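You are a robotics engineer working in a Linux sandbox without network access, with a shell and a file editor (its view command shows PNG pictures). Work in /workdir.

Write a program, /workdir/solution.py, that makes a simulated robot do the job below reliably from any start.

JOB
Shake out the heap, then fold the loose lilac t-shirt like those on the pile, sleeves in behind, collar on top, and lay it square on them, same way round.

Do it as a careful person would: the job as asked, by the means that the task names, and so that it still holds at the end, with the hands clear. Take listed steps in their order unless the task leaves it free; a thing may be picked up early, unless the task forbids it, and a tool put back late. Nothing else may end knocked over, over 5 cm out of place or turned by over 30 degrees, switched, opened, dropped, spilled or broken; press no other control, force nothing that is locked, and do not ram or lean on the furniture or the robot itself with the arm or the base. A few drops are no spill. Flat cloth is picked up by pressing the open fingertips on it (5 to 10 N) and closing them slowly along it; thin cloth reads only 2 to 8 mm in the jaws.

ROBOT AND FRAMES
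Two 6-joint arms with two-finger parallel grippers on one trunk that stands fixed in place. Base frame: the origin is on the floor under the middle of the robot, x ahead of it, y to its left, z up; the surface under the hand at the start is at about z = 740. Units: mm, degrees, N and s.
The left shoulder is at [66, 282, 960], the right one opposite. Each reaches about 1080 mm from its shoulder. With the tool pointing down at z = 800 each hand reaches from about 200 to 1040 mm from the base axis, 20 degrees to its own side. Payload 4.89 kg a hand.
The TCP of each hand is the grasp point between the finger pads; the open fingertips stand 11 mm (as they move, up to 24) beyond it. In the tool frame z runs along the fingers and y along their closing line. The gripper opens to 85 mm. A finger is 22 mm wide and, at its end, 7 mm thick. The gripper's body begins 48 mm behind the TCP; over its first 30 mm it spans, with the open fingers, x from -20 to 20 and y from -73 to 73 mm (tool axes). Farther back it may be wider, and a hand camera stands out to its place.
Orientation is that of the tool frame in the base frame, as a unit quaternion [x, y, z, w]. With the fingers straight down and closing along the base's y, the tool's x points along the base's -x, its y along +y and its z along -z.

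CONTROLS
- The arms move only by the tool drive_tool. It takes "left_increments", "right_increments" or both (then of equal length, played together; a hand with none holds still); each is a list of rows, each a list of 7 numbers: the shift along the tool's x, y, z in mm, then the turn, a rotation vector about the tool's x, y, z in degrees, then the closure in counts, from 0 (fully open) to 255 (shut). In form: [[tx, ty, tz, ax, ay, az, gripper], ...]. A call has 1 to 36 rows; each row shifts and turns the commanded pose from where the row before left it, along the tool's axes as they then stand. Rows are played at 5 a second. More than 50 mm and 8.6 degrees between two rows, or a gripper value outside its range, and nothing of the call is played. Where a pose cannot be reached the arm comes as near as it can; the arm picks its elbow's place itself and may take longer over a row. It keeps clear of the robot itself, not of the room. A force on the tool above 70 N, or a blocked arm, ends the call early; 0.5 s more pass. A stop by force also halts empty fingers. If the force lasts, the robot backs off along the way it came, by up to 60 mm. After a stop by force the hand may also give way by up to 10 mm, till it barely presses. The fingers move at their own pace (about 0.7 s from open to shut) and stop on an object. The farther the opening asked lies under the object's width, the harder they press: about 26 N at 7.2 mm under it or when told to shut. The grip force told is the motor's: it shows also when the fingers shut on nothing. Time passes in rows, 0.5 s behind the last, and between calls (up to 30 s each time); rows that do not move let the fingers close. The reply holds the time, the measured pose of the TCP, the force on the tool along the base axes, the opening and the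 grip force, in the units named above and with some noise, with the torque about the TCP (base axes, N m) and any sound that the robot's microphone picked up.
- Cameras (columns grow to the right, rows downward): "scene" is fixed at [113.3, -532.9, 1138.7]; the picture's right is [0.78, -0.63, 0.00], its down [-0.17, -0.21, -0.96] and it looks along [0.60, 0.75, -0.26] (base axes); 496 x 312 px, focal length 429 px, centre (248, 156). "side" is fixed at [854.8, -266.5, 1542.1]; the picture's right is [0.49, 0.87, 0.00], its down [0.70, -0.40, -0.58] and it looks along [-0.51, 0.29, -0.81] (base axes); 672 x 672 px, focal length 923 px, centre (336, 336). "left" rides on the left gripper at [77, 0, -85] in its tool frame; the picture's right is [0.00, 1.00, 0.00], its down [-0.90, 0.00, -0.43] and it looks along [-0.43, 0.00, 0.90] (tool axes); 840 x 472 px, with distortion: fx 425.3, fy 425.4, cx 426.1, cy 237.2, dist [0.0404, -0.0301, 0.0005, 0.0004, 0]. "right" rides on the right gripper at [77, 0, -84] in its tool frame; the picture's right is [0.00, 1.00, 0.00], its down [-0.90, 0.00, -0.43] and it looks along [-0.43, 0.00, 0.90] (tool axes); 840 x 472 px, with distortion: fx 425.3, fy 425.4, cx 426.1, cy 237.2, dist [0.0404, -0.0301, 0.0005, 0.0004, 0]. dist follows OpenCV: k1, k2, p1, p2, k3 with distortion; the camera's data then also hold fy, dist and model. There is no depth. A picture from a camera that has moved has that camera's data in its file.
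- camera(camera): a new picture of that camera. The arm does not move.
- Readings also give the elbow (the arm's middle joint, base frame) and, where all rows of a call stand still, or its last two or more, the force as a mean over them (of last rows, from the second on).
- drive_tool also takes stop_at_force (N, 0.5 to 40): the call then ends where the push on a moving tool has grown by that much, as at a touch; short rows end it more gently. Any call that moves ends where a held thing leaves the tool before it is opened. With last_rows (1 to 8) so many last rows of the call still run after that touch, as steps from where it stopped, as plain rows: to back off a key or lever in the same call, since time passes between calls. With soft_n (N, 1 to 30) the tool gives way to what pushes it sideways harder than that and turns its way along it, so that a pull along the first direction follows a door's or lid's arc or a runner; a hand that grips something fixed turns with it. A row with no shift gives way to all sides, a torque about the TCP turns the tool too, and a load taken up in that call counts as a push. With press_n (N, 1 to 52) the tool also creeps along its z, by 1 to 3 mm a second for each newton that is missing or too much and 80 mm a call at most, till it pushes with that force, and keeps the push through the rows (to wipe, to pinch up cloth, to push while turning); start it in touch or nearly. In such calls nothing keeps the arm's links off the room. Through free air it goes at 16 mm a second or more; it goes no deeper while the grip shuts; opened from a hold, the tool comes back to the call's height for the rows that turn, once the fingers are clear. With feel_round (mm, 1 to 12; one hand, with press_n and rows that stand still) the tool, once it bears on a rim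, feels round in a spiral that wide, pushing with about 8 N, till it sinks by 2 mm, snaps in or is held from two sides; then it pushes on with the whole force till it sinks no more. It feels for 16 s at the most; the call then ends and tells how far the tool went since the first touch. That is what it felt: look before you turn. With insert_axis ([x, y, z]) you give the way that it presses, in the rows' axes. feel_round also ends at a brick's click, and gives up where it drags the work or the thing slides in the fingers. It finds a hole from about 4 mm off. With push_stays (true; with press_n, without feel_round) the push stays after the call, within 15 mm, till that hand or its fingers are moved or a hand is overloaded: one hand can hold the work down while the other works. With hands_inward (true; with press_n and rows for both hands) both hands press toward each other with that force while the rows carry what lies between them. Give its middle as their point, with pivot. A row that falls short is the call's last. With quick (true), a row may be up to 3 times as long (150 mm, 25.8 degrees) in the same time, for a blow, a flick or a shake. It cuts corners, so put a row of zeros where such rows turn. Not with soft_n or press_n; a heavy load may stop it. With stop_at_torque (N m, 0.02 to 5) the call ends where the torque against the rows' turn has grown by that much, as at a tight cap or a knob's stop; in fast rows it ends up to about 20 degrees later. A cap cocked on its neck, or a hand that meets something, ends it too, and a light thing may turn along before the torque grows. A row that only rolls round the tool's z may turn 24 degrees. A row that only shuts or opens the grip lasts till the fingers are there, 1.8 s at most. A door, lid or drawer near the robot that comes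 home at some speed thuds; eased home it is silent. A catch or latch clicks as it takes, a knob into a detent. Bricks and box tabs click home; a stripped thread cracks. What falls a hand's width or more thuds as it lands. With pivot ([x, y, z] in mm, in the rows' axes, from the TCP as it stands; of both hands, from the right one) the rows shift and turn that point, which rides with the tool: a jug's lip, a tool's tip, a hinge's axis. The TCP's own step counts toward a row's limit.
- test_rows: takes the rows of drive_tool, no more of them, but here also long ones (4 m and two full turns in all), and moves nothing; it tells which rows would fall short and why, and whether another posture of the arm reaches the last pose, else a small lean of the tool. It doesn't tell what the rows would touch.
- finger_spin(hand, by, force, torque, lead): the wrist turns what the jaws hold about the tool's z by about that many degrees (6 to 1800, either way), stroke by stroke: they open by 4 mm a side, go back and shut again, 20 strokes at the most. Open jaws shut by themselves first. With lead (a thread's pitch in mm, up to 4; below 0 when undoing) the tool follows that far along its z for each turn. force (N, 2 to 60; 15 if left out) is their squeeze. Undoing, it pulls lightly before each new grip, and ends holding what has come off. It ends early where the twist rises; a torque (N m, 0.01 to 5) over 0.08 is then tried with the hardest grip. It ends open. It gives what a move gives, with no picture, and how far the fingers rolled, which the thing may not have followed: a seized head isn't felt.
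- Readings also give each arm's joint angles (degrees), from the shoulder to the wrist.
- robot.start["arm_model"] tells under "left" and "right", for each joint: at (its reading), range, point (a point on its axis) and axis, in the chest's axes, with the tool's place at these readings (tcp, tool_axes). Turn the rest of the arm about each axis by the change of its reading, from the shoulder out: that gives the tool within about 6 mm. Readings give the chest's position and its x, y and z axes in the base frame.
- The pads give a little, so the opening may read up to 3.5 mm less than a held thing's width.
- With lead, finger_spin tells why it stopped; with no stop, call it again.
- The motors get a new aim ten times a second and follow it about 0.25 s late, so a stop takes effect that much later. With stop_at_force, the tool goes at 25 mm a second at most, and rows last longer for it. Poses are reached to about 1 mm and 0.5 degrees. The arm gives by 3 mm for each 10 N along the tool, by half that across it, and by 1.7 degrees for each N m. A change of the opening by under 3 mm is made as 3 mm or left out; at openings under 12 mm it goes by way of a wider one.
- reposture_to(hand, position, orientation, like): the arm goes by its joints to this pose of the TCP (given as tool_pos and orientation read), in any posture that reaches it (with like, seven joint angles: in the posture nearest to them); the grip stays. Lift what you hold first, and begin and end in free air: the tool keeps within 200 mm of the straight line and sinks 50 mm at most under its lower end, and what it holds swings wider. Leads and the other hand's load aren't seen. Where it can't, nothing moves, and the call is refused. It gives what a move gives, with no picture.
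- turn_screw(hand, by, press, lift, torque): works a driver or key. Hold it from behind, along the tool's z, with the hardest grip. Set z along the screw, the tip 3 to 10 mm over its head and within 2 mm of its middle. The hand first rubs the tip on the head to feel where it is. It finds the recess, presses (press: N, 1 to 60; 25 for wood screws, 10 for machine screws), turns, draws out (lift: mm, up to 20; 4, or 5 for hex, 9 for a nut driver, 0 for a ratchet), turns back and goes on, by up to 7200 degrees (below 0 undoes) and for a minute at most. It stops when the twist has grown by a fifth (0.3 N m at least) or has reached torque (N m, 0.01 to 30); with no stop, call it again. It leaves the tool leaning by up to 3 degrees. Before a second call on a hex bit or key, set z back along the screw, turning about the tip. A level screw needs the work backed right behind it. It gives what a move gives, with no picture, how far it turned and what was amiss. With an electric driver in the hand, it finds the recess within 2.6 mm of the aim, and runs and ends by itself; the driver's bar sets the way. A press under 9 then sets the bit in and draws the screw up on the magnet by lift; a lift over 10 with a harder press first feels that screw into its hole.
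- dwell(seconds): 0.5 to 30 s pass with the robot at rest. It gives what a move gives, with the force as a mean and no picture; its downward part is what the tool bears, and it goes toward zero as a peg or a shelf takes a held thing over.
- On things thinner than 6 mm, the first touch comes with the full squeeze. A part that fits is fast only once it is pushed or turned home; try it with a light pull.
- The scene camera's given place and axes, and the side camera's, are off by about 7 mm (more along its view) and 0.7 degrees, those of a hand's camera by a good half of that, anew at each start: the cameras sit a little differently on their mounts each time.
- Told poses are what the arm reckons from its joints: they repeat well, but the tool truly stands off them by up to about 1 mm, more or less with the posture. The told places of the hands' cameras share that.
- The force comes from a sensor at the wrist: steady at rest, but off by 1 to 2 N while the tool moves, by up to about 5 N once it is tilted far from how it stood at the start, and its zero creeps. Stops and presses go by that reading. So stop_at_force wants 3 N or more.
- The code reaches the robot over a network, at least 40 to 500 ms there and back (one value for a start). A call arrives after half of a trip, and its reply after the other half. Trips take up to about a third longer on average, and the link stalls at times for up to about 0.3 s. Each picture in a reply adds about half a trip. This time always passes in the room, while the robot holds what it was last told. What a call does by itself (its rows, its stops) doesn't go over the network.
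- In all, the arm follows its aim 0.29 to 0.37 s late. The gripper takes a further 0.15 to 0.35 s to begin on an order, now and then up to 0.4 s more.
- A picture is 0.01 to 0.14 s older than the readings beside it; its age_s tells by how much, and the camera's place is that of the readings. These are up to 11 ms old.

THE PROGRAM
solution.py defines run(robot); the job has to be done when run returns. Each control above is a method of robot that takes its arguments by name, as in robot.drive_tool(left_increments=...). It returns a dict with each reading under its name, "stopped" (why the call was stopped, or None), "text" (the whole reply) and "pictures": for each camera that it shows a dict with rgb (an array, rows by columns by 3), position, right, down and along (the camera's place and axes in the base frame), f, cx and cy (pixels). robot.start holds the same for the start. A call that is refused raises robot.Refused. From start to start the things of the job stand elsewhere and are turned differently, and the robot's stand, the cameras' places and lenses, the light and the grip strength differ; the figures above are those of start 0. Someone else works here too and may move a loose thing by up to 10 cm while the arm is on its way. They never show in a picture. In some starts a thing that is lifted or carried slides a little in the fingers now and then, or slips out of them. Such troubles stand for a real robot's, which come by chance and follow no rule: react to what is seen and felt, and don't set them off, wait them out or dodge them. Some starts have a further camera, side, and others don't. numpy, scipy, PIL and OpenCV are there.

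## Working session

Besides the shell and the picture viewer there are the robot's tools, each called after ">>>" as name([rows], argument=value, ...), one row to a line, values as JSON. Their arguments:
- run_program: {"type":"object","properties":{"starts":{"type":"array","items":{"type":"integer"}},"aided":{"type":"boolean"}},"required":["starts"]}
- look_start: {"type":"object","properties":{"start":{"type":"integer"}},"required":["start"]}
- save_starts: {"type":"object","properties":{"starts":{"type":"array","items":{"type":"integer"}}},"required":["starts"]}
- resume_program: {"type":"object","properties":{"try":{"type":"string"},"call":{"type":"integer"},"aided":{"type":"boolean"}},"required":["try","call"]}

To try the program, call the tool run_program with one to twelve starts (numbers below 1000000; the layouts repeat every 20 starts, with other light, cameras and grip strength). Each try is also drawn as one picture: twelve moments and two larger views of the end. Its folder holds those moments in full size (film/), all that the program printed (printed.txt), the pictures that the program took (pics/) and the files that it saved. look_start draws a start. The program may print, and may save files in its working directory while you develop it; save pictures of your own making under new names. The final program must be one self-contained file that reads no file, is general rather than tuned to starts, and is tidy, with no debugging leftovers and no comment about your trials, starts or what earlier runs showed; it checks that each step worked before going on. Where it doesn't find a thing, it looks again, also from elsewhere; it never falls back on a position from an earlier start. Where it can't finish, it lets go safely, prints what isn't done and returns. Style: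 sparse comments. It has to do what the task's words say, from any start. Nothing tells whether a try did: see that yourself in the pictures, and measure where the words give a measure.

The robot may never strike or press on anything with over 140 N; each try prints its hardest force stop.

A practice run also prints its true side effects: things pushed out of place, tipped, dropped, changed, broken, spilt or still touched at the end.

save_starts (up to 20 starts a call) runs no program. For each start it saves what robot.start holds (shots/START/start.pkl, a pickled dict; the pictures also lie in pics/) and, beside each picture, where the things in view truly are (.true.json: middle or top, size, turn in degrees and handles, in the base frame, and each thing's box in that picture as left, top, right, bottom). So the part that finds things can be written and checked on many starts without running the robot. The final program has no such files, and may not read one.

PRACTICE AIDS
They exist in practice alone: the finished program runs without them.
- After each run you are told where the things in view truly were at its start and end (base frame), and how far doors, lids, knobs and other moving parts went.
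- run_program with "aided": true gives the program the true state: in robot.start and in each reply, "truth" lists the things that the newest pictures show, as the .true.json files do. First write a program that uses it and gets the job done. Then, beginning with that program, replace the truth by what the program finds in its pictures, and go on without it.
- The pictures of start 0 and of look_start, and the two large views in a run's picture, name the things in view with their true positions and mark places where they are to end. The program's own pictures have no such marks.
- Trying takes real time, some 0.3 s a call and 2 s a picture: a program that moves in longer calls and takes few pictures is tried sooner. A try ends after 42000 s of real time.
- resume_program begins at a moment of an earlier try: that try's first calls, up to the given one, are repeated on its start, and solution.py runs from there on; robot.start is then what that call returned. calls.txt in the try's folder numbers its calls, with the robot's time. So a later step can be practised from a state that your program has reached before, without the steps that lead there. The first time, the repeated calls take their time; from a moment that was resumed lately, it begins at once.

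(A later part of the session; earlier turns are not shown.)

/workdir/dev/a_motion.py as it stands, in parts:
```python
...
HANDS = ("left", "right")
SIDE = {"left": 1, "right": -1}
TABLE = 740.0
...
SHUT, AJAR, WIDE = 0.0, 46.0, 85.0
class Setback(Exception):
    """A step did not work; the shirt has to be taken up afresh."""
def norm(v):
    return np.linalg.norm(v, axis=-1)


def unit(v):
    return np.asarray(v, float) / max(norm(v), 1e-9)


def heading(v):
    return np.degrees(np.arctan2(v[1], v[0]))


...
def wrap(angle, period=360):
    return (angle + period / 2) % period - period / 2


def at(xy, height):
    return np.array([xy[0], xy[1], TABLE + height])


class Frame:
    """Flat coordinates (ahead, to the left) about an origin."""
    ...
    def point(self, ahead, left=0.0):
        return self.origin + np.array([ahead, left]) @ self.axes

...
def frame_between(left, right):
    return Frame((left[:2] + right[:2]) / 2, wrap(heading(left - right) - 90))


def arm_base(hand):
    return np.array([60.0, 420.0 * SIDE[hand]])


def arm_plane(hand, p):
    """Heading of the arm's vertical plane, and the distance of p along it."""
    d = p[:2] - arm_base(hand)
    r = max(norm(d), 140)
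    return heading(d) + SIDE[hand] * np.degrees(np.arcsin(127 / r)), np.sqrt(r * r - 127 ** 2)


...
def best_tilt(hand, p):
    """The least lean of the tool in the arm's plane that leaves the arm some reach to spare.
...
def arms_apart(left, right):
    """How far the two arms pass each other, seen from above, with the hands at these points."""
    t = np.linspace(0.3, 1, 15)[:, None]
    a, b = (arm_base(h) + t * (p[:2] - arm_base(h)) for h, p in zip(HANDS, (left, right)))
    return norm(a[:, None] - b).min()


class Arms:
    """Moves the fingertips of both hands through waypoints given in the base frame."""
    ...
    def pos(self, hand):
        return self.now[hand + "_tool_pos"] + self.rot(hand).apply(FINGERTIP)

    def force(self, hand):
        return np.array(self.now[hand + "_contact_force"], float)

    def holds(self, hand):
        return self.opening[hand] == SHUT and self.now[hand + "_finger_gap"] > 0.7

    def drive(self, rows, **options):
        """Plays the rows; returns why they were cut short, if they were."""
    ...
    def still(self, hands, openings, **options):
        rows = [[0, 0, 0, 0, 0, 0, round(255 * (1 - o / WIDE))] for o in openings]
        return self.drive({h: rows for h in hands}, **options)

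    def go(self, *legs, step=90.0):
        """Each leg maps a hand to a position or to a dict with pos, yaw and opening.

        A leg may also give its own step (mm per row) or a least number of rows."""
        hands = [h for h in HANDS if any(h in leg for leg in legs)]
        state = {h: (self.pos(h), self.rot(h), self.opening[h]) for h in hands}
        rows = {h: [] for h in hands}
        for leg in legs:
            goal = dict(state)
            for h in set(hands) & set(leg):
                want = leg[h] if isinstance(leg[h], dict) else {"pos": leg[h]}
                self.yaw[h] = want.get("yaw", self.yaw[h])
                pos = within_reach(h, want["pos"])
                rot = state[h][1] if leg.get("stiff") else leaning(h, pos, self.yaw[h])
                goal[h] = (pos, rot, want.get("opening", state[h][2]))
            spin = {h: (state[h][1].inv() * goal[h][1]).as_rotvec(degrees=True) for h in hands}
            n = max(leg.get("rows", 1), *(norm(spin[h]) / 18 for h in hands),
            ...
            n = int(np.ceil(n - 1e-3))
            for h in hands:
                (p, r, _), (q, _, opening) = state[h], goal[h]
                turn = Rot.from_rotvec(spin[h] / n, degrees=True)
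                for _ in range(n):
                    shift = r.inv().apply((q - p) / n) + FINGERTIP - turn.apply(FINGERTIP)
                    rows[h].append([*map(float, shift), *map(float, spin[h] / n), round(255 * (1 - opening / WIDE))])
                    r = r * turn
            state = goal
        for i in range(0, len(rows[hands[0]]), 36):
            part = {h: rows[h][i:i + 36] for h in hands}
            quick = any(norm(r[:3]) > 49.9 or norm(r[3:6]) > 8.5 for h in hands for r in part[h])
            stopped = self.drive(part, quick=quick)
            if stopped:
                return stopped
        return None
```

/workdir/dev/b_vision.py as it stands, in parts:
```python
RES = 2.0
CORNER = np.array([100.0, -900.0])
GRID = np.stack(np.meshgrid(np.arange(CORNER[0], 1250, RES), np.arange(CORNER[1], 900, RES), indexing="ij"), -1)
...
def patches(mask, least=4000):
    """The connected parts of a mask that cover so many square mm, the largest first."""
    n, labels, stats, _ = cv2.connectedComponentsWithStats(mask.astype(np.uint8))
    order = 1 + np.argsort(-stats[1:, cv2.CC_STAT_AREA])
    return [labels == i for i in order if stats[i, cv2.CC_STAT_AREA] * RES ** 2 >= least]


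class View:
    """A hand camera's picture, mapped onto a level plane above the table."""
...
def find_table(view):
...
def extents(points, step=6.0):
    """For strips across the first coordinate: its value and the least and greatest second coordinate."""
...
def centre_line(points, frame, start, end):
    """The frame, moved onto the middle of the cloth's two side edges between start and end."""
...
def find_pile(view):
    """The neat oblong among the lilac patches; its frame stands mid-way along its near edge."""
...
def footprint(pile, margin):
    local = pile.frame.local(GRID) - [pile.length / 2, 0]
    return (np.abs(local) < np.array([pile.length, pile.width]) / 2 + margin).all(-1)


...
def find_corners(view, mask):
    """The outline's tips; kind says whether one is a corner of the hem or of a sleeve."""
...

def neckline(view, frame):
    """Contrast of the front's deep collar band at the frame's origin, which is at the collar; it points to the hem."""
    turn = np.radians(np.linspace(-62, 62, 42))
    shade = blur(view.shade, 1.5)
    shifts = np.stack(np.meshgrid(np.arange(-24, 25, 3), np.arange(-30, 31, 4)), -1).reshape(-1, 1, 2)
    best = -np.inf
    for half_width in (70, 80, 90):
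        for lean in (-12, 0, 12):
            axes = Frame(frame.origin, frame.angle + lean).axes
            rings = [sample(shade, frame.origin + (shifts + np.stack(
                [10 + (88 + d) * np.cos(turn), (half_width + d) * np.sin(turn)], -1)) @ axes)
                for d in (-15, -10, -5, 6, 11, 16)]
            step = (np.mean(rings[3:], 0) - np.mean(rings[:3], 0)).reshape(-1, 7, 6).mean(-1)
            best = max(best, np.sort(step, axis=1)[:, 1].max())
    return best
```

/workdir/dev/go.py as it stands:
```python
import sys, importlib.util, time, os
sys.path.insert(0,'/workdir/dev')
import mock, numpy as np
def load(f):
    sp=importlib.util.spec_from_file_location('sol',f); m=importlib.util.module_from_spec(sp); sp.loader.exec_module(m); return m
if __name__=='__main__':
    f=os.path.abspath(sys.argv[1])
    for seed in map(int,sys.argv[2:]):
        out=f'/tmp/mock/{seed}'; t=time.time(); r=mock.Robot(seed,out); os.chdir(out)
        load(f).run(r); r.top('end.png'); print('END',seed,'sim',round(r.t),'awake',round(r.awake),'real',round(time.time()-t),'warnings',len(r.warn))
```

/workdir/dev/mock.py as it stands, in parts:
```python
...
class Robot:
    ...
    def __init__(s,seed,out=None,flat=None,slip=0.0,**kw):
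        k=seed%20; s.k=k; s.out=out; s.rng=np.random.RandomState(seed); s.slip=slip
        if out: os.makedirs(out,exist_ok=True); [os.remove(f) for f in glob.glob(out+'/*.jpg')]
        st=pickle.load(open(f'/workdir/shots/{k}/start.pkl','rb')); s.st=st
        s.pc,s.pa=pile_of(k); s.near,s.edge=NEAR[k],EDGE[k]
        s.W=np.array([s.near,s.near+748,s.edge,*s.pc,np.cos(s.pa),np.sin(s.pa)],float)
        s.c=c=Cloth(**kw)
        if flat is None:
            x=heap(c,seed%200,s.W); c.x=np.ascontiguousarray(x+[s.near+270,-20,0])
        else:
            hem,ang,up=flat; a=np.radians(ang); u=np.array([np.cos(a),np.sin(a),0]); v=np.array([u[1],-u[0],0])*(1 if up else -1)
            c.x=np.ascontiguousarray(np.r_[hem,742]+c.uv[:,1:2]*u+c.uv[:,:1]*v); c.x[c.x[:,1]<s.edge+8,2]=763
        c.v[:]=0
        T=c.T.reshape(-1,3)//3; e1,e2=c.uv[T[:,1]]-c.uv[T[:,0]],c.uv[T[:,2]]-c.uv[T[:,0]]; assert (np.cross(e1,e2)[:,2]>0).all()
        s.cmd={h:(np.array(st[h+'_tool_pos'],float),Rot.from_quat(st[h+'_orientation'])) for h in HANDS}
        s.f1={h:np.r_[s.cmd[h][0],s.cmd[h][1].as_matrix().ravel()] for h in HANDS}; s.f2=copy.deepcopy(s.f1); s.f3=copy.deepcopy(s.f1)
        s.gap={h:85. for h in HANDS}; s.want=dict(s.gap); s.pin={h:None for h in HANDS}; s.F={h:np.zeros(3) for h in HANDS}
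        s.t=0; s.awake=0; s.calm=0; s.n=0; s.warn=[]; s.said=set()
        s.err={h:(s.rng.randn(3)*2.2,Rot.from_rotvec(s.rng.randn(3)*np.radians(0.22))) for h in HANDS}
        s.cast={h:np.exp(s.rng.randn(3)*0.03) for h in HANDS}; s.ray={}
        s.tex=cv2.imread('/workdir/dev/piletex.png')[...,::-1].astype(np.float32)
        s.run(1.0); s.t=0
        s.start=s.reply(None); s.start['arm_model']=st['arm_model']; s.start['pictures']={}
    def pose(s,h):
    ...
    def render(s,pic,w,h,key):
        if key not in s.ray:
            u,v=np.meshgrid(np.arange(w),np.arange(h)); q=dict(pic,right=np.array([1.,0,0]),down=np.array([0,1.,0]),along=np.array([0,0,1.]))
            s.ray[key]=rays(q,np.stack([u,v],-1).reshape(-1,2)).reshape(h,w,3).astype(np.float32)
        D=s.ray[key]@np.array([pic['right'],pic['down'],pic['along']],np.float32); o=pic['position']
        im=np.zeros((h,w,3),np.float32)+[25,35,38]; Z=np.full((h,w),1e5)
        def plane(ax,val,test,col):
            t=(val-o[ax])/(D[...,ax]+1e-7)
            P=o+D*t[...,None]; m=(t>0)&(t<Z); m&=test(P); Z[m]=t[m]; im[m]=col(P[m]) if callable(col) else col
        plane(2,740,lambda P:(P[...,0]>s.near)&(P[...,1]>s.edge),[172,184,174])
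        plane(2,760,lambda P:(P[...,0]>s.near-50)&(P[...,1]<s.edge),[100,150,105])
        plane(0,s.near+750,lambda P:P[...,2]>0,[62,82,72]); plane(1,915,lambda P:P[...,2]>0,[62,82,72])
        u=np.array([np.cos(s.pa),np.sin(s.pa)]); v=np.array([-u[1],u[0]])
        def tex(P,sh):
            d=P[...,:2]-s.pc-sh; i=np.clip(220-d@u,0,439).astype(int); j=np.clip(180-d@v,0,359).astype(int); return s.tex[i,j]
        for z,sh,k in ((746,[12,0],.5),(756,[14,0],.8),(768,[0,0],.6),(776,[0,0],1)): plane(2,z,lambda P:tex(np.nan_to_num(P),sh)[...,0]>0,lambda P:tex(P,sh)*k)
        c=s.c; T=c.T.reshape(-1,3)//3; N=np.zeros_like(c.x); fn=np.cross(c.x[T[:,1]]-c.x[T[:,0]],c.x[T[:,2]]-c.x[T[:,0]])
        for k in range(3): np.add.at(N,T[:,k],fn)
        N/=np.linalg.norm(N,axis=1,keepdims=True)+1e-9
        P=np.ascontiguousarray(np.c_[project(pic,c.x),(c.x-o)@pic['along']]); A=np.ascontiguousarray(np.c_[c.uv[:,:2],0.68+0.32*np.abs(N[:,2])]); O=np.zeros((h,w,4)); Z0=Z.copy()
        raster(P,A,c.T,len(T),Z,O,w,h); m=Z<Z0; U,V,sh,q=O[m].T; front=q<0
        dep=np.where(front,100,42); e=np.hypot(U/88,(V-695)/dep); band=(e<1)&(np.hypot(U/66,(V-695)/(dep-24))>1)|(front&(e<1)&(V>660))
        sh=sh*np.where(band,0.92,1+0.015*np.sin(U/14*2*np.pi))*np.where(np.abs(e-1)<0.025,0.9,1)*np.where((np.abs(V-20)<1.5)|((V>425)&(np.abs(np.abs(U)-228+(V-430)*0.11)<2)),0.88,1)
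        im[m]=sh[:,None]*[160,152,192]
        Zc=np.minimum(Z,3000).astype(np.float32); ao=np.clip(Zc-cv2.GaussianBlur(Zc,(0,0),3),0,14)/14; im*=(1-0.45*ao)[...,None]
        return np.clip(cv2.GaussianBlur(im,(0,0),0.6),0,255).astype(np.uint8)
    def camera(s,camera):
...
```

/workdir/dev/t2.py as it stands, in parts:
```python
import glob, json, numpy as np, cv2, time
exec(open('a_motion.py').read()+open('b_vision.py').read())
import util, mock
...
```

View /workdir/dev/m.png

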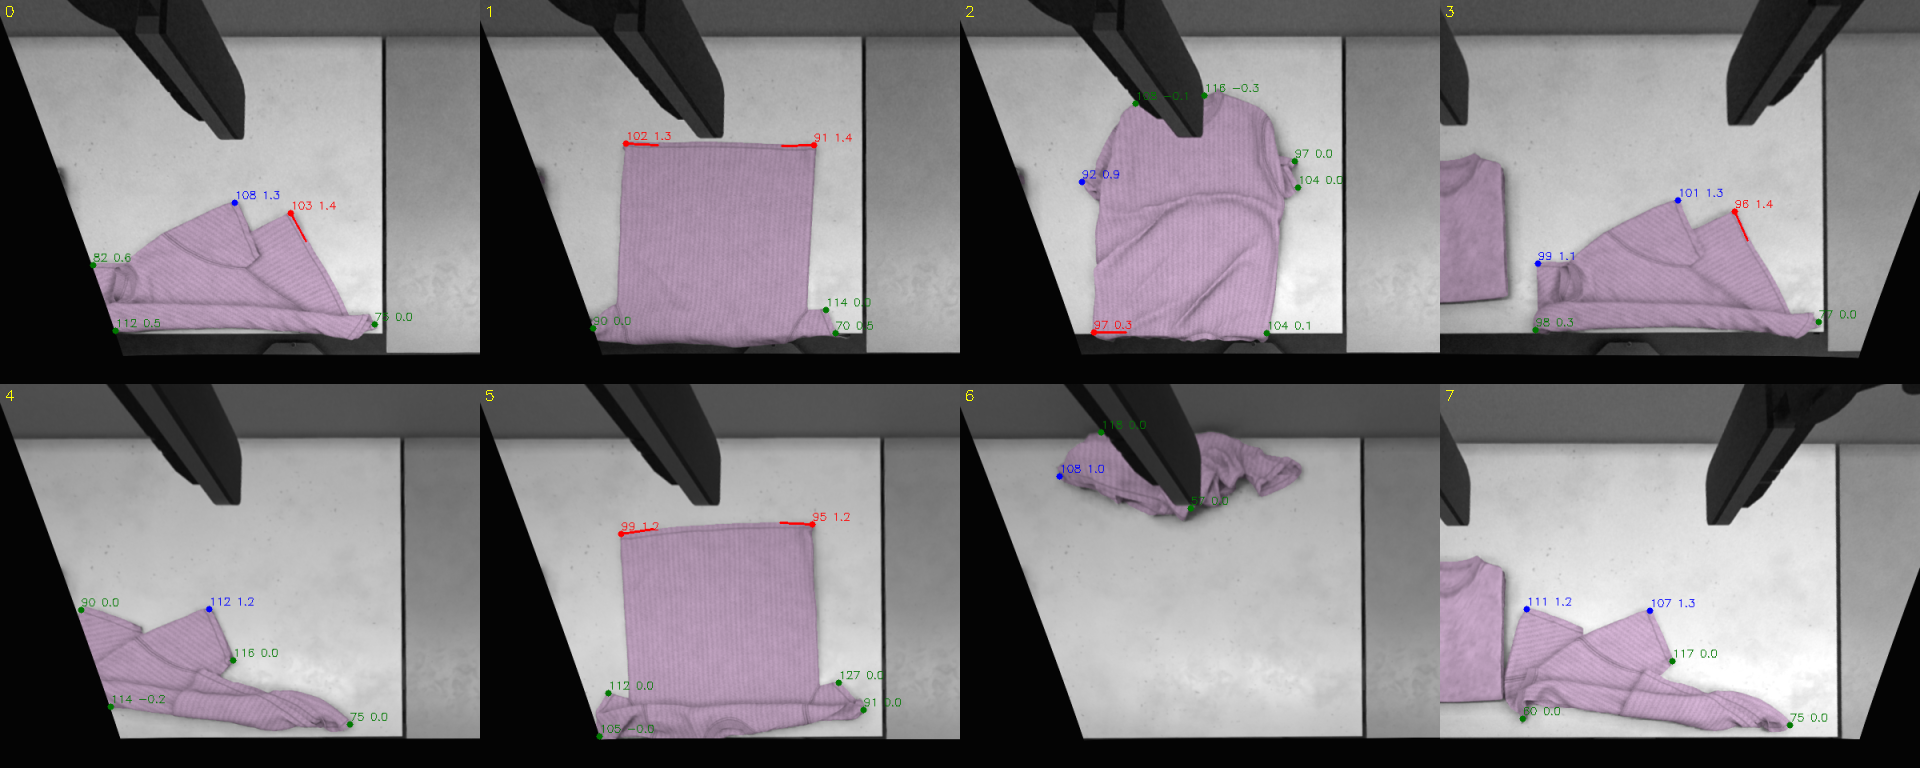

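```bash
cd /workdir/dev; python3 - <<'E'
s=open('a_motion.py').read()
s=s.replace('''        A leg may also give its own step (mm per row) or a least number of rows."""
        hands =''','''        A leg may give its own step (mm per row) or a least number of rows, or keep the tool's lean (stiff).
        Returns the legs that were left undone."""
        hands =''')
s=s.replace('''        rows = {h: [] for h in hands}
        for leg in legs:
            goal''','''        rows, passed = {h: [] for h in hands}, []
        for k, leg in enumerate(legs):
            goal''')
s=s.replace('''            state = goal
''','''            passed += [(k, [state[h][0] + (goal[h][0] - state[h][0]) * (i + 0.5) / n for h in hands]) for i in range(n)]
            state = goal
''')
s=s.replace('''            stopped = self.drive(part, quick=quick)
            if stopped:
                return stopped
        return None
''','''            if self.drive(part, quick=quick):
                here = np.array([self.pos(h) for h in hands])
                return legs[min(passed[i:i + 36], key=lambda row: norm(row[1] - here).sum())[0]:]
        return ()
''')
open('a_motion.py','w').write(s)
s=open('b_vision.py').read()
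s=s.replace('''def neckline(''','''def shift_between(view, mask, place):
    """How far the cloth round place lies in this view from where the mask has it."""
    i, j = ((place - CORNER) / RES).astype(int)
    half, search = 45, 55
    pad = half + search
    window = np.pad(view.seen * (2.0 * view.lilac - 1), pad)[i + search:i + pad + half, j + search:j + pad + half]
    before = np.pad(2.0 * mask - 1, pad, constant_values=-1)[i:i + 2 * pad, j:j + 2 * pad]
    if np.abs(window).mean() < 0.2:
        return np.zeros(2)
    fit = cv2.matchTemplate(before.astype(np.float32), window.astype(np.float32), cv2.TM_CCORR) / np.abs(window).sum()
    shifts = RES * (search - np.stack(np.indices(fit.shape), -1))
    return shifts.reshape(-1, 2)[np.argmax(fit - 0.002 * norm(shifts))]


def neckline(''')
open('b_vision.py','w').write(s)
E
cat > c_job.py <<'E'
SHIRT_LENGTH, HEM_WIDTH = 700.0, 476.0
SLEEVE_TIP = np.array([190.0, 352.0])  # from the collar, and from the middle
PILE_HEIGHT, SIDE_TABLE = 40.0, 20.0


class Moved(Exception):
    """The shirt no longer lies where it was seen."""


class Job:
    closing = (0.5, 0.0)
    shoulder_inset, shoulder_opening, sweep = 12, 50, 0

    def __init__(self, robot):
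        self.robot, self.arms = robot, Arms(robot)
        self.white = {}
        self.table = self.pile = self.view = self.shirt = None
        self.let_go_at = []
        self.change_hands = False

    def note(self, *words):
        pass

    # Looking

    def look(self, hand, height=4):
        view = View(self.robot.camera(camera=hand)["pictures"][hand], height, self.white.get(hand))
        self.white[hand] = view.white
        return view

    def loose_cloth(self, view):
        on_table = (GRID[..., 0] > self.table.near - 25) & ~footprint(self.pile, 16)
        found = patches(view.lilac & on_table)
        if not found:
            raise Setback("the shirt is not in view")
        return found[0]

    def overlook(self, x, left_y, right_y, height=580):
        arms = self.arms
        clear = {h: at(arms.pos(h), max(arms.pos(h)[2] - TABLE, 130)) for h in HANDS}
        self.move({**clear, "stiff": True},
                  {h: dict(pos=at((x, y), height), yaw=0, opening=WIDE) for h, y in zip(HANDS, (left_y, right_y))},
                  step=110)

    def find_places(self):
        for x, left_y, right_y, height in ((350, 380, -150, 580), (450, 520, -250, 560), (350, 250, -300, 640)):
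            self.overlook(x, left_y, right_y, height)
            self.pile = self.pile or find_pile(self.look("left", 30))
            self.table = self.table or find_table(self.look("right", 0))
            if self.pile and self.table:
                return True
        return False

    def survey(self, y=-80.0, height=4):
        self.overlook(self.table.near + 100, max(self.pile.frame.point(180)[1], y + 400), y)
        pile = find_pile(self.look("left", 30))
        if pile and abs(pile.width - self.pile.width) < 15 and abs(pile.length - self.pile.length) < 20:
            if norm(pile.frame.origin - self.pile.frame.origin) < 160:
                self.pile = pile
        self.view = self.look("right", height)
        self.shirt = self.loose_cloth(self.view)
        self.note("survey")
        return GRID[self.shirt]

    def pile_edge(self):
        return GRID[footprint(self.pile, 0)][:, 1].min()

    def ground(self, place):
        ahead, left = self.pile.frame.local(place)
        if -12 < ahead < self.pile.length + 12 and abs(left) < self.pile.width / 2 + 12:
            return PILE_HEIGHT
        return SIDE_TABLE if place[1] < self.table.right + 25 else 0.0

    # Handling

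    def move(self, *legs, step=90.0):
        held = [h for h in HANDS if self.arms.holds(h)]
        for _ in range(3):
            legs = self.arms.go(*legs, step=step)
            if not all(self.arms.holds(h) for h in held):
                raise Setback("the shirt slipped out of the fingers")
            if not legs:
                return
            step = min(step, 48.0)
        raise Setback("an arm could not make its move")

    def pinch(self, spots, opening=AJAR, thickness=4, check=True):
        """Spots map a hand to a place and a yaw; the fingers close square to that yaw."""
        over, places = {}, {h: np.array(spots[h][0], float) for h in spots}
        for h, (place, yaw) in spots.items():
            if abs(best_tilt(h, at(place, self.ground(place)))[0]) > 9:
                yaw = arm_plane(h, place)[0]
            over[h] = dict(pos=at(place, self.ground(place) + 130), yaw=yaw, opening=opening)
        self.move(over, step=110)
        for h in spots if check else ():
            shift = shift_between(self.look(h, thickness), self.view.lilac, places[h])
            self.note("shift", h, shift)
            if norm(shift) > 25:
                raise Moved()
            places[h] += shift
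        clearance = thickness + np.interp(opening, [45, 85], [6, -4])
        self.move(*[{h: at(p, self.ground(p) + z) for h, p in places.items()} for z in (60, clearance)], step=48)
        self.arms.still(spots, [opening] * 3, press_n=6)
        self.note("pressed")
        self.arms.still(spots, [opening * part for part in self.closing])
        self.note("pinched")
        if not all(self.arms.holds(h) for h in spots):
            raise Setback("the fingers caught no cloth")

    def let_go(self, hands=HANDS, opening=AJAR):
        self.let_go_at = [self.arms.pos(h)[:2] for h in hands]
        self.arms.still(hands, [opening])

    def tip_spot(self, hand, tip, inward, yaw=None, inset=20):
        """A pinch across a tip of the cloth, with the hand turned as little as may be from yaw."""
        yaw = arm_plane(hand, tip)[0] if yaw is None else yaw
        return tip + inset * inward, yaw + wrap(heading(inward) - yaw, 180)

    def tauten(self, frame, ahead, height, width, most, limit=2.0):
        """Draws the hands apart until the cloth pulls back; returns how far they then stand apart."""
        def pull():
            return (self.arms.force("right") - self.arms.force("left"))[:2] @ frame.axes[1] / 2

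        slack = pull()
        while width < most and pull() - slack < limit:
            width = min(most, width + 32)
            self.move({**frame.pair(ahead, width, height), "stiff": True}, {"rows": 2})
            self.note("taut", width, pull() - slack)
        return width

    def shake(self, depth, times):
        top = {h: self.arms.pos(h) for h in HANDS if self.arms.holds(h)}
        low = {h: p - [0, 0, depth] for h, p in top.items()}
        self.move(*[{**low, "stiff": True}, {}, {**top, "stiff": True}, {}] * times, step=145)

    # Shaking out

    def loose_end(self, points):
        middle = points.mean(0)
        handy = points[(points[:, 0] > self.table.near + 30) & (points[:, 0] < self.table.far - 60)
                       & (np.abs(norm(points - arm_base("right")) - 610) < 290)]
        if not len(handy):
            handy = points
        tip = handy[np.argmax(norm(handy - middle) - 0.3 * handy[:, 1])]
        return tip, unit(points[norm(points - tip) < 70].mean(0) - tip)

    def shake_and_trail(self):
        """Shakes the shirt from the right hand and trails it on the table; returns its free tip and its length."""
        x = self.table.near + 280
        start = self.arms.pos("right")
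        self.move({"right": at(start, start[2] - TABLE + 120)},
                  {"right": dict(pos=at((x - 20, -60), 450), yaw=30),
                   "left": dict(pos=at((x - 150, 420), 450), yaw=0, opening=WIDE)},
                  {"right": at((x - 20, -60), 950)})
        self.shake(140, 3)
        end = at((x, -540), 310)
        self.move({"right": at((x, -10), 850)}, {"rows": 2}, {"right": end, "left": at((x - 130, -40), 440)}, step=62)
        self.view = self.look("left")
        points = GRID[self.loose_cloth(self.view)]
        points = points[points[:, 1] > end[1] + 60]
        if not len(points):
            raise Setback("the shirt is not in view")
        reach = norm(points - end[:2])
        tip = points[reach > reach.max() - 6].mean(0)
        self.note("trail", tip, reach.max() + 290)
        return tip, unit(points[norm(points - tip) < 70].mean(0) - tip), reach.max() + 290

    def shake_out(self, points):
        tip, inward = self.loose_end(points)
        self.pinch({"right": self.tip_spot("right", tip, inward, inset=28)}, 64, thickness=15)
        for last in (False, False, True):
            tip, inward, length = self.shake_and_trail()
            if length > 690 or (last and length > 520):
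                break
            self.move({"right": at((self.arms.pos("right")[0], -700), 130), "left": at((self.table.near + 130, 420), 450)})
            self.let_go(["right"])
            if last:
                raise Setback("the shirt stays tangled")
            self.move({"right": self.arms.pos("right") + [0, 0, 80]})
            self.pinch({"right": self.tip_spot("right", tip, inward)}, check=False)
        self.pinch({"left": self.tip_spot("left", tip, inward, -90)}, check=False)
        self.lay_near(self.hold_up(min(length - 110, 660), 790))

    def hold_up(self, width, most):
        """Lifts the shirt between both hands, draws it taut and shakes it; returns the taut width."""
        left, right = (self.arms.pos(h) for h in HANDS)
        start, span = frame_between(left, right), norm(left - right)
        goal = Frame((self.table.near + 300, -70), 0)
        between = [Frame(start.origin + t * (goal.origin - start.origin), (1 - t) * start.angle)
                   .pair(0, min(span + t * (width - span), width), 150 + 620 * t) for t in (0.3, 0.6, 1.0)]
        self.move({"left": left + [0, 0, 90], "right": right + [0, 0, 90], "stiff": True}, *between, {"rows": 3})
        width = self.tauten(goal, 0, 770, width, most) - 28
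        self.move({**goal.pair(0, width, 770), "stiff": True})
        self.shake(110, 2)
        return width

    def lay_near(self, width):
        """Lays the hanging shirt down, drawing it toward the robot."""
        frame = Frame((max(self.table.near + 70, 345), min(-40, self.pile_edge() - 90 - width / 2)), 0)
        far = 550
        while any(best_tilt(h, want["pos"])[1] < 8 for h, want in frame.pair(far, width, 590).items()):
            far -= 20
        self.move(frame.pair(far, width, 600), {"rows": 2}, frame.pair(far / 2, width, 310), frame.pair(0, width, 32), step=62)
        self.let_go()

    def choose_pair(self):
        """The two corners to lift the shirt by, and whether they are taken for those of the hem."""
        corners = [c for c in find_corners(self.view, self.shirt) if self.table.near + 12 < c.tip[0] < self.table.far - 25]
        self.note("corners", corners)
        options = []
        for a in corners:
            for b in corners:
                span = norm(b.tip - a.tip)
                dropped = any(norm(b.tip - p) < 70 for p in self.let_go_at)
                if a.kind == "hem" and 260 < span < 520 and unit(b.tip - a.tip) @ a.hem_way > 0.85 and (
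                        dropped or (b.kind == "hem" and unit(a.tip - b.tip) @ b.hem_way > 0.7)):
                    options.append((10 + a.score + b.score + span / 200, a, b, "hem"))
                elif a.kind == b.kind == "sleeve" and span > 200:
                    options.append((5 + a.score + b.score, a, b, "sleeves"))
                elif a.kind and span > 250 and b.angle < 120:
                    options.append((a.score + b.score * bool(b.kind) + span / 1000, a, b, "other"))
                if self.change_hands and dropped and span > 330 and any(norm(a.tip - p) < 70 for p in self.let_go_at):
                    options.append((20, a, b, "hem"))
        for _, a, b, kind in sorted(options, key=lambda option: -option[0]):
            orders = sorted([(a, b), (b, a)], key=lambda pair: -arms_apart(pair[0].tip, pair[1].tip))
            if self.change_hands:
                orders.sort(key=lambda pair: pair[0].tip[0])
            for left, right in orders:
                reach = min(best_tilt(h, at(c.tip + 20 * c.inward, 0))[1] for h, c in zip(HANDS, (left, right)))
                if arms_apart(left.tip, right.tip) > 170 and reach > 3:
                    return left, right, kind
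        return None

    def open_out(self):
        """Works the shirt open until it lies face down, its collar toward the robot; returns its middle line."""
        for _ in range(9):
            points = self.survey()
            pair = self.choose_pair() if self.let_go_at else None
            self.change_hands = False
            if pair is None:
                self.shake_out(points)
                continue
            left, right, kind = pair
            frame = frame_between(left.tip, right.tip)
            self.pinch({h: self.tip_spot(h, c.tip, c.inward, frame.angle - 90 * SIDE[h]) for h, c in zip(HANDS, pair)})
            span = norm(left.tip - right.tip)
            least = {"hem": 400, "sleeves": 560, "other": max(span - 60, 400)}[kind]
            width = self.hold_up(least, 790)
            if kind != "hem" or not 395 < width < 500:
                self.lay_near(width)
                continue
            frame = self.lay_far(width)
            if frame:
                return frame
            self.turn_round(width)
        raise Setback("the shirt would not lie open")

    def lay_far(self, width):
        """Lays the shirt out from its collar by the hem; stops and returns None if its front comes up."""
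        hang = SHIRT_LENGTH - 18
        frame = Frame((self.table.near + 22, min(-40, self.pile_edge() - SLEEVE_TIP[1] - 22)), 0)
        while any(best_tilt(h, want["pos"])[1] < 8 for h, want in frame.pair(hang, width, 25).items()):
            frame = Frame(frame.point(-6, 3), 0)
        self.move(frame.pair(-25, width, hang + 50), {"rows": 3}, frame.pair(10, width, hang - 10),
                  frame.pair(320, width, hang - 310), step=58)
        contrast = []
        for h in HANDS:
            view = self.look(h)
            contrast.append(neckline(view, self.collar(GRID[self.loose_cloth(view)], frame)))
        self.note("face", contrast)
        if np.mean(contrast) > 0.055:
            return None
        self.move(frame.pair(hang - 50, width, 72), frame.pair(hang + 8, width, 22), step=58)
        self.let_go()
        return frame

    def collar(self, points, frame):
        local = frame.local(points)
        local = local[np.abs(local[:, 1]) < 150]
        if len(local) < 100:
            raise Setback("the collar is not in view")
        start = np.percentile(local[:, 0], 0.1)
        top = local[local[:, 0] < start + 28, 1]
        return Frame(frame.point(start, np.clip((top.min() + top.max()) / 2, -40, 40)), frame.angle)

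    def turn_round(self, width):
        """Lays the hem down crosswise, so that each hand can take the other's corner."""
        x, y = self.table.near + 290, min(0, self.pile_edge() - 130)
        self.move(*[Frame((x, side), angle).pair(0, width, height) for side, angle, height in (
            (-100, 0, 700), (-130, -30, 680), (-160, -60, 620), (-180, -90, 520), (-180, -90, 300))], step=80)
        self.move(Frame((x, y - 60), -90).pair(0, width, 90), Frame((x, y), -90).pair(0, width, 22), step=60)
        self.let_go()
        self.change_hands = True

    # Folding

    def lying(self, frame, height=4):
        """Looks at the shirt laid along frame: its middle line from the collar, its length and its side edges."""
        points = self.survey(frame.point(350)[1], height)
        hem = np.percentile(frame.local(points)[:, 0], 99.5)
        frame = centre_line(points, frame, hem - 290, hem - 40)
        local = frame.local(points)
        start, hem = np.percentile(local[np.abs(local[:, 1]) < 110, 0], [0.1, 99.5])
        frame = Frame(frame.point(start), frame.angle)
        return frame, hem - start, extents(frame.local(points))

    def widest(self, edges, hand, start, end):
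        """Where the cloth stands out farthest on that hand's side: how far ahead, and how far out."""
        ahead, out = edges[0], edges[2] if hand == "left" else -edges[1]
        part = (ahead > start) & (ahead < end)
        best = out[part].max()
        near = part & (out > best - 3) & (np.abs(ahead - ahead[part][out[part].argmax()]) < 30)
        return np.array([ahead[near].mean(), best])

    def side_spots(self, frame, tips, inset):
        return {h: (frame.point(ahead, SIDE[h] * (out - inset)), frame.angle - 90 * SIDE[h])
                for h, (ahead, out) in tips.items()}

    def spread_sleeves(self, frame):
        frame, length, edges = self.lying(frame)
        body = np.median((edges[2] - edges[1])[(edges[0] > length - 330) & (edges[0] < length - 40)])
        tips = {h: self.widest(edges, h, 70, 300) for h in HANDS}
        self.note("lying", frame.origin, frame.angle, length, body, tips)
        if abs(body - HEM_WIDTH) > 50 or abs(length - SHIRT_LENGTH) > 70:
            raise Setback("the shirt does not lie flat")
        if min(tip[1] for tip in tips.values()) > SLEEVE_TIP[1] - 25:
            return frame
        self.pinch(self.side_spots(frame, tips, 15))
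        ahead, width = length - SHIRT_LENGTH + SLEEVE_TIP[0] + 5, max(tips["left"][1] + tips["right"][1] - 30, 575)
        self.move({**{h: self.arms.pos(h) + [0, 0, 45] for h in HANDS}, "stiff": True},
                  frame.pair(ahead, width, 45), {"rows": 2}, step=45)
        width = self.tauten(frame, ahead, 45, width, 2 * SLEEVE_TIP[1] - 30, limit=1.5)
        ends = frame.pair(ahead, width - 8, 0)
        self.move({h: at(end["pos"], self.ground(end["pos"]) + 10) for h, end in ends.items()}, step=30)
        self.let_go()
        return frame

    def turn_in(self, frame, tips, half_width):
        """Folds what stands out at the sides onto the back."""
        self.pinch(self.side_spots(frame, tips, 17))
        ways = {}
        for h in tips:
            ahead, left = frame.local(self.arms.pos(h))
            radius = max(abs(left) - half_width - 7, 12)
            ways[h] = [at(frame.point(ahead, left - SIDE[h] * radius * (1 - np.cos(t))), 16 + (8 + 0.7 * radius) * np.sin(t))
                       for t in np.radians([30, 60, 90, 120, 150, 180])]
        if len(ways) == 1 or norm(ways["left"][-1] - ways["right"][-1]) > 130 and (
                ways["left"][-1] - ways["right"][-1])[:2] @ frame.axes[1] > 0:
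            self.move(*[{h: way[i] for h, way in ways.items()} for i in range(6)], step=48)
            self.let_go(list(ways), 34)
            return
        self.move(*[{h: way[i] for h, way in ways.items()} for i in range(2)], *[{"left": p} for p in ways["left"][2:]], step=48)
        self.let_go(["left"], 34)
        above = self.arms.pos("left") + [0, 0, 110]
        self.move({"left": above}, {"left": above + [0, 300, 90]}, *[{"right": p, "step": 60} for p in ways["right"][2:]])
        self.let_go(["right"], 34)

    def fold_sides(self, frame):
        half = self.pile.width / 2 + 3
        frame, length, edges = self.lying(frame)
        collar = self.collar(GRID[self.shirt], frame)
        contrast = neckline(self.view, collar)
        tips = {h: self.widest(edges, h, 70, 300) for h in HANDS}
        self.note("flat", frame.origin, frame.angle, length, tips, frame.local(collar.origin), contrast)
        if contrast > 0.07:
            raise Setback("the shirt lies face up")
        self.turn_in(frame, tips, half)
        for tidy in (True, True, False):
            points = self.survey(frame.point(350)[1], 8)
            edges = extents(frame.local(points))
            tips = {h: self.widest(edges, h, 0, length + 50) for h in HANDS}
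            self.note("strip", tips, (edges[2][::12]).round(), (edges[1][::12]).round())
            tips = {h: (min(ahead, edges[0][-1] - 20), out) for h, (ahead, out) in tips.items() if out > half + 22}
            if not tips or not tidy:
                break
            self.turn_in(frame, tips, half - 6)
        return centre_line(points, frame, 60, length - 60)

    def shoulder_spots(self, frame, points, sense, inset):
        """Pinches across the shoulder seam, by the corners of the end that sense points to."""
        local = frame.local(points) * [sense, 1]
        end = local[:, 0].max()
        ahead, low, high = extents(local)
        part = (ahead > end - 110) & (ahead < end - 55)
        spots = {}
        for h, out in zip(HANDS, (np.median(high[part]) - 28, np.median(low[part]) + 28)):
            edge = np.percentile(local[np.abs(local[:, 1] - out) < 10, 0], 99.5)
            spots[h] = frame.point(sense * (edge - inset), out), frame.angle - 90 * SIDE[h]
        return spots, sense * end

    def fold_across(self, frame):
        """Lifts the shoulders and lays them on the hem."""
        points = GRID[self.shirt]
        spots, collar = self.shoulder_spots(frame, points, -1, self.shoulder_inset)
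        hem = np.percentile(frame.local(points)[:, 0], 99)
        self.pinch(spots, self.shoulder_opening, thickness=8)
        left, right = (self.arms.pos(h) for h in HANDS)
        hands = Frame((left + right)[:2] / 2, frame.angle)
        width, start = abs((left - right)[:2] @ frame.axes[1]), frame.local(hands.origin)[0]
        beyond = 2 * (self.pile.length + 9) + 12 - (hem - collar)
        top = self.pile.length + 9 - (start - collar)
        self.move(hands.pair(10, width, 70), hands.pair(40, width, 220), hands.pair(50, width, top + 50), step=50)
        view = self.look("left", 6)
        local = hands.local(GRID[self.loose_cloth(view)])
        across, _, far = extents(local[np.abs(local[:, 1]) < 100][:, ::-1])
        end = np.median(far) + beyond - (start - collar)
        self.note("across", np.median(far), end, top, width)
        self.move(hands.pair(end - top, width, top + 12), hands.pair(end - 60, width, 85), hands.pair(end, width, 26), step=50)
        self.let_go(opening=40)
        if self.sweep:
            self.move(hands.pair(end, width, 18), hands.pair(end + self.sweep, width, 18), step=25)
        return Frame(hands.point(end - top), frame.angle)

    def onto_pile(self, frame):
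        points = self.survey(frame.point(180)[1], 16)
        frame = centre_line(points, frame, 30, 300)
        spots, far = self.shoulder_spots(frame, points, 1, 16)
        near = np.percentile(frame.local(points)[:, 0], 1)
        edges = extents(frame.local(points))
        self.note("packet", far - near, (edges[2][::8]).round(), (edges[1][::8]).round(),
                  neckline(self.view, Frame(frame.point(far), frame.angle + 180)))
        self.pinch(spots, 56, thickness=16)
        left, right = (self.arms.pos(h) for h in HANDS)
        hands = Frame((left + right)[:2] / 2, frame.angle)
        width, (ahead, aside) = abs((left - right)[:2] @ frame.axes[1]), frame.local(hands.origin)
        hang = ahead - near
        goal = Frame(self.pile.frame.point((self.pile.length - far + near) / 2, aside), self.pile.frame.angle)
        diagonal, short = unit(goal.point(hang, width) - goal.origin), 0
        while best_tilt("right", at(goal.point(hang, -width / 2) - short * diagonal, 65))[1] < 12:
            short += 5
        lay = Frame(goal.origin - short * diagonal, goal.angle)
        high = PILE_HEIGHT + hang
        self.move(hands.pair(-20, width, 70), hands.pair(-hang / 2, width, hang / 2 + 70), hands.pair(-hang * 0.7, width, high + 40),
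                  lay.pair(-15, width, high + 40), {"rows": 3}, step=50)
        self.note("hanging", hang, width, short)
        self.move(lay.pair(-10, width, high + 5), lay.pair(hang / 2, width, high - hang / 2 + 10),
                  lay.pair(hang - 30, width, PILE_HEIGHT + 45), lay.pair(hang, width, PILE_HEIGHT + 22), step=45)
        if short:
            self.let_go(["right"], 40)
            self.move({"right": self.arms.pos("right") + [-50, -60, 90], "step": 60},
                      {"left": goal.pair(hang, width, PILE_HEIGHT + 22)["left"]}, step=25)
        self.let_go(["left"] if short else HANDS, 40)

    def inspect(self):
        middle = self.pile.frame.point(self.pile.length / 2)
        self.overlook(middle[0] - 90, middle[1], -200, 400)
        self.view = self.look("left", 55)
        self.note("inspect")

    def attempt(self):
        frame = self.open_out()
        frame = self.spread_sleeves(frame)
        frame = self.fold_sides(frame)
        frame = self.fold_across(frame)
        self.onto_pile(frame)
        self.inspect()

    def put_down(self):
        """Lowers whatever is still held and opens both hands."""
        held = [h for h in HANDS if self.arms.holds(h)]
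        if held:
            x, y = self.table.near + 300, min(-80, self.pile_edge() - 330)
            spread = 180 * (len(held) - 1)
            free = {h: at((self.table.near + 130, 450 * SIDE[h]), 400) for h in HANDS if h not in held}
            self.arms.go({h: self.arms.pos(h) + [0, 0, 60] for h in HANDS},
                         {**free, **{h: at((x + 120, y + SIDE[h] * spread), 450) for h in held}},
                         {h: at((x - 120, y + SIDE[h] * spread), 70) for h in held}, step=70)
        self.arms.still(HANDS, [AJAR])


def run(robot):
    job = Job(robot)
    if not job.find_places():
        print("Not done: the pile or the table was not found.")
        return
    for _ in range(5):
        try:
            job.attempt()
            return
        except Moved:
            job.note("moved")
        except Setback as setback:
            job.note("setback", setback)
            job.put_down()
    print("Not done")
E
cat > d_debug.py <<'E'
import time as _time
_t0 = _time.time()
_run = run


class Quit(Exception):
    pass


def _fmt(x):
    if isinstance(x, Corner):
        return '(%s %s %d %.1f)' % (x.kind, x.tip.round(), x.angle, x.score)
    if isinstance(x, dict):
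        return '{' + ' '.join(k[0] + ':' + _fmt(v) for k, v in x.items()) + '}'
    if isinstance(x, (list, tuple)):
        return '[' + ' '.join(map(_fmt, x)) + ']'
    if isinstance(x, np.ndarray):
        return ' '.join(str(x.round(1)).split())
    return '%.3g' % x if isinstance(x, (float, np.floating)) else str(x)


class Spy:
    def __init__(self, robot):
        self.r, self.start, self.Refused, self.n, self.truth = robot, robot.start, robot.Refused, 0, robot.start.get('truth', [])

    def __getattr__(self, name):
        def call(**kw):
            self.n += 1
            try:
                got = getattr(self.r, name)(**kw)
            except self.Refused as e:
                print('   REFUSED', self.n, e, flush=True)
                raise
            if name == 'camera':
                self.truth = got.get('truth', [])
            if got.get('stopped'):
                print('   STOP', self.n, got['stopped'], flush=True)
            for line in got.get('text', '').split('\n'):
                if 'sound' in line or 'heard' in line:
                    print('   SOUND', self.n, line)
            return got
        return call


def _note(self, *words):
    a = self.arms
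    s = '%d t%.0f r%.0f ' % (self.robot.n, a.now['clock'], _time.time() - _t0) + ' '.join(map(_fmt, words))
    if words[0] in ('pressed', 'pinched', 'hanging', 'setback', 'across'):
        s += ' | ' + ' '.join('%s %s gap %.1f F %s' % (h[0], _fmt(a.pos(h).round()), a.now[h + '_finger_gap'], _fmt(a.force(h))) for h in HANDS)
    if words[0] in ('survey', 'trail', 'face', 'inspect'):
        for t in self.robot.truth:
            if t['name'].startswith('lilac'):
                s += ' | truth %s neck %s open %s top %s' % (np.array(t['own_corners']).astype(int).tolist(), t['neck'], t['lies_open'], t.get('top_z'))
    print(s, flush=True)
    if words[0] == 'hanging' and SCENE:
        self.robot.camera(camera='scene')
    if words[0] in ('survey', 'setback') and (a.now['clock'] > CAP or _time.time() - _t0 > REAL_CAP):
        raise Quit()


Job.note = _note
CAP, REAL_CAP, SCENE = 420, 6600, True


def run(robot):
    spy = Spy(robot)
    key = int(abs(robot.start['left_tool_pos'][0]) * 10 + abs(robot.start['right_tool_pos'][1]) * 10)
    for k, v in VARIANTS.get(key, {}).items():
        setattr(Job, k, v)
    print('key', key, VARIANTS.get(key))
    try:
        _run(spy)
    except Quit:
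        print('QUIT')


VARIANTS = {}
E
cat > mk.sh <<'E'
#!/bin/sh
cd /workdir/dev; cat a_motion.py b_vision.py c_job.py d_debug.py > sol.py; [ -f e_var.py ] && cat e_var.py >> sol.py; true
E
chmod +x mk.sh; ./mk.sh
python3 - <<'E'
s=open('/workdir/dev/mock.py').read()
s=s.replace("1+0.015*np.sin(U/14*2*np.pi)","1+0.03*np.sin(U/12.9*2*np.pi)")
s=s.replace("np.where((np.abs(V-20)<1.5)|","np.where((np.abs(V-20)<1.5)|((V>380)&(np.abs(((np.abs(U)-268)*118-(V-392)*84)/145+15)<1.5))|")
s=s.replace("band=(e<1)&(np.hypot(U/66,(V-695)/(dep-24))>1)|(front&(e<1)&(V>660))","band=(e<1)&(np.hypot(U/66,(V-695)/(dep-24))>1)|(front&(e<1)&(V>660))")
s=s.replace("""        for z,sh,k in ((746,[12,0],.5),(756,[14,0],.8),(768,[0,0],.6),(776,[0,0],1))""","""        for z,sh,k in ((746,[5,0],.5),(756,[5,0],.8),(768,[0,0],.6),(774,[0,0],1))""")
open('/workdir/dev/mock.py','w').write(s)
E
(timeout 560 python3 go.py sol.py 4 > /tmp/o4.txt 2>&1 & timeout 560 python3 go.py sol.py 15 > /tmp/o15.txt 2>&1; wait); cut -c1-260 /tmp/o4.txt; cut -c1-260 /tmp/o15.txt
```

```text
key 10153 None
6 t4 r1 survey | truth [[614, -36, 742], [564, -102, 742], [526, -7, 759], [378, 64, 742]] neck [474.0, -42.0, 754.0] open 0 top 867.5380591438548
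8 t6 r1 shift right [-2. 6.]
10 t9 r1 pressed | l [ 346. 506. 1320.] gap 85.0 F [0.2 0.2 0.5] r [ 498. -126. 755.] gap 64.0 F [-0.6 0.1 6.4]
11 t11 r4 pinched | l [ 346. 506. 1320.] gap 85.0 F [ 0.3 -0.1 -0.3] r [ 498. -126. 755.] gap 3.2 F [-0.9 -0.1 0.5]
15 t22 r25 trail [ 488.9 -313.3] 523 | truth [[561, -583, 906], [526, -550, 1057], [522, -395, 742], [532, -328, 742]] neck [448.0, -347.0, 756.0] open 0 top 1090.6553798369905
21 t32 r32 pressed | l [ 376. 420. 1190.] gap 85.0 F [ 0.1 -0.1 -0.3] r [ 492. -333. 753.] gap 46.0 F [-0.4 0.6 6. ]
22 t34 r35 pinched | l [ 376. 420. 1190.] gap 85.0 F [ 0.3 -0.4 0.5] r [ 492. -333. 753.] gap 3.2 F [0.2 0.2 0.6]
26 t45 r61 trail [ 476.1 -324.7] 515 | truth [[511, -327, 742], [506, -411, 745], [511, -508, 1010], [570, -515, 830]] neck [517.0, -535.0, 1037.0] open 0 top 1082.993994444633
32 t55 r72 pressed | l [ 376. 420. 1190.] gap 85.0 F [ 1. -0.2 -0. ] r [ 480. -344. 748.] gap 46.0 F [0.4 0.4 6.1]
33 t57 r76 pinched | l [ 376. 420. 1190.] gap 85.0 F [-0.3 0.3 0.2] r [ 480. -344. 748.] gap 3.2 F [ 0.4 0.3 -0.4]
37 t68 r114 trail [ 511.6 -283. ] 551 | truth [[502, -538, 1050], [529, -532, 910], [521, -325, 756], [483, -342, 768]] neck [534.0, -313.0, 748.0] open 0 top 1065.7796272652854
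40 t73 r133 pressed | l [ 517. -302. 755.] gap 46.0 F [-0.6 0.1 5.5] r [ 526. -540. 1050.] gap 3.2 F [-0. -0.1 -1. ]
41 t75 r141 pinched | l [ 517. -302. 755.] gap 3.2 F [ 0.1 0.2 -0.6] r [ 526. -540. 1050.] gap 3.2 F [-0.4 0.6 -1.1]
43 t80 r162 taut 473 0.55
44 t82 r168 taut 505 1.45
45 t83 r173 taut 537 3.15
52 t95 r221 survey | truth [[269, -226, 742], [359, -130, 771], [406, 164, 742], [324, 170, 760]] neck [323.0, 188.0, 773.0] open 0 top 803.0783637924418
52 t95 r222 corners [(None [ 273. -229.] 65 0.0) (None [444.  78.] 90 0.0) (None [387. 196.] 127 0.0) (None [323. 214.] 98 0.0)]
54 t97 r222 shift right [0. 4.]
56 t100 r222 pressed | l [ 345. 506. 1320.] gap 85.0 F [ 0.4 0. -0. ] r [ 315. -189. 748.] gap 64.0 F [0.1 0.2 6.3]
57 t102 r231 pinched | l [ 345. 506. 1320.] gap 85.0 F [-0.3 0.4 0.2] r [ 315. -189. 748.] gap 3.2 F [-0.1 0.2 0.1]
61 t113 r297 trail [ 453.3 -442.7] 420 | truth [[529, -513, 1036], [511, -552, 985], [437, -451, 742], [552, -460, 774]] neck [540.0, -457.0, 755.0] open 0 top 1087.529429275714
67 t123 r325 pressed | l [ 376. 420. 1190.] gap 85.0 F [-0.3 -0.1 0.3] r [ 470. -453. 751.] gap 46.0 F [ 0. -0.9 6.4]
68 t124 r334 pinched | l [ 376. 420. 1190.] gap 85.0 F [0.6 0.7 0.1] r [ 470. -453. 751.] gap 3.2 F [ 0.1 -0.3 -0.3]
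72 t136 r407 trail [ 505.9 -378.6] 456 | truth [[578, -514, 762], [531, -526, 781], [518, -534, 1041], [505, -388, 742]] neck [483.0, -518.0, 815.0] open 0 top 1082.9972535054576
78 t146 r445 pressed | l [ 376. 420. 1190.] gap 85.0 F [-0.3 -0.8 -0.1] r [ 510. -398. 749.] gap 46.0 F [-0.3 -0.2 6. ]
79 t147 r458 pinched | l [ 376. 420. 1190.] gap 85.0 F [ 0.2 -0.4 -0. ] r [ 510. -398. 749.] gap 3.2 F [ 0.6 -0.3 -0. ]
key 6894 None
6 t4 r1 survey | truth [[560, 89, 742], [588, 23, 775], [554, 53, 747], [575, -11, 743]] neck [631.0, 45.0, 742.0] open 0 top 825.9188538568891
8 t6 r1 shift right [-4. 2.]
10 t9 r1 pressed | l [ 392. 503. 1320.] gap 85.0 F [ 0.2 -0.5 -0.7] r [ 521. -134. 755.] gap 64.0 F [-0.2 -0.6 6. ]
11 t11 r4 pinched | l [ 392. 503. 1320.] gap 85.0 F [ 0.1 -0.2 0.3] r [ 521. -134. 755.] gap 3.2 F [ 0.7 0.1 -0.3]
15 t22 r23 setback the shirt is not in view | l [ 442. -40. 1180.] gap 85.0 F [-0. -0.1 -0.3] r [ 572. -540. 1050.] gap 3.2 F [-0.5 -0. -1.1]
20 t29 r36 survey | truth [[515, -79, 742], [562, -27, 755], [528, -81, 742], [568, -119, 743]] neck [591.0, -85.0, 746.0] open 0 top 835.5850220709481
22 t32 r37 shift right [-6. -6.]
24 t35 r37 pressed | l [ 392. 502. 1320.] gap 85.0 F [ 0.5 -0.3 -0.1] r [ 619. -130. 753.] gap 64.0 F [ 0.8 -0.2 6.3]
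25 t37 r41 pinched | l [ 392. 502. 1320.] gap 85.0 F [0.1 0.1 0.2] r [ 619. -130. 753.] gap 3.2 F [ 0.4 0.1 -0.5]
29 t48 r66 trail [ 551.1 -476.9] 375 | truth [[568, -476, 762], [616, -470, 762], [575, -473, 774], [555, -517, 1074]] neck [524.0, -477.0, 912.0] open 0 top 1105.554402045245
35 t57 r78 pressed | l [ 422. 420. 1190.] gap 85.0 F [-1. 0.5 0.5] r [ 571. -477. 774.] gap 46.0 F [-0.5 0. 5.8]
36 t58 r83 pinched | l [ 422. 420. 1190.] gap 85.0 F [-0. 0. 0.3] r [ 571. -477. 774.] gap 3.2 F [ 0.1 0.3 -0.1]
40 t70 r123 setback the shirt is not in view | l [ 442. -40. 1180.] gap 85.0 F [-0.2 -0.1 0.2] r [ 572. -540. 1050.] gap 3.2 F [ 0.5 -0.3 -1.6]
45 t77 r161 survey | truth [[479, -71, 793], [457, -49, 765], [487, -47, 801], [563, -102, 757]] neck [541.0, -138.0, 744.0] open 0 top 821.3928058386483
45 t77 r161 corners [(sleeve [ 459. -161.] 109 0.6) (None [ 557. -147.] 133 0.0) (None [581. -57.] 112 -1.1) (sleeve [417. -37.] 87 1.1)]
47 t79 r161 shift right [-2. -2.]
49 t83 r161 pressed | l [ 392. 502. 1320.] gap 85.0 F [0.8 0.3 0.3] r [ 474. -143. 752.] gap 64.0 F [-0.4 -0.4 6.3]
50 t84 r172 pinched | l [ 392. 502. 1320.] gap 85.0 F [-0.3 0.2 -0.4] r [ 474. -143. 752.] gap 3.2 F [-0.4 0.6 -0.4]
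54 t95 r252 setback the shirt is not in view | l [ 442. -40. 1180.] gap 85.0 F [-0.6 1. -0.1] r [ 572. -541. 1051.] gap 3.2 F [-0.6 -0.5 -1.3]
59 t103 r324 survey | truth [[577, -19, 742], [508, -55, 768], [461, -22, 742], [491, -66, 760]] neck [499.0, -77.0, 747.0] open 0 top 791.3509810596462
59 t103 r324 corners [(hem [ 459. -101.] 123 0.6) (None [597. -81.] 93 0.0) (None [466.  -5.] 55 -0.8) (sleeve [428. -68.] 115 0.3)]
61 t105 r325 shift right [-2. 0.]
63 t108 r325 pressed | l [ 392. 502. 1320.] gap 85.0 F [ 0.4 -1. 0.8] r [575. -64. 752.] gap 64.0 F [-0. -0.4 6. ]
64 t110 r348 pinched | l [ 392. 502. 1320.] gap 85.0 F [-0.1 0.5 0.1] r [575. -64. 752.] gap 3.2 F [0.1 0.3 0.1]
68 t121 r480 setback the shirt is not in view | l [ 442. -40. 1180.] gap 85.0 F [ 0.4 -0.6 -0.4] r [ 572. -540. 1050.] gap 3.2 F [-0.2 0.3 -1.8]
```

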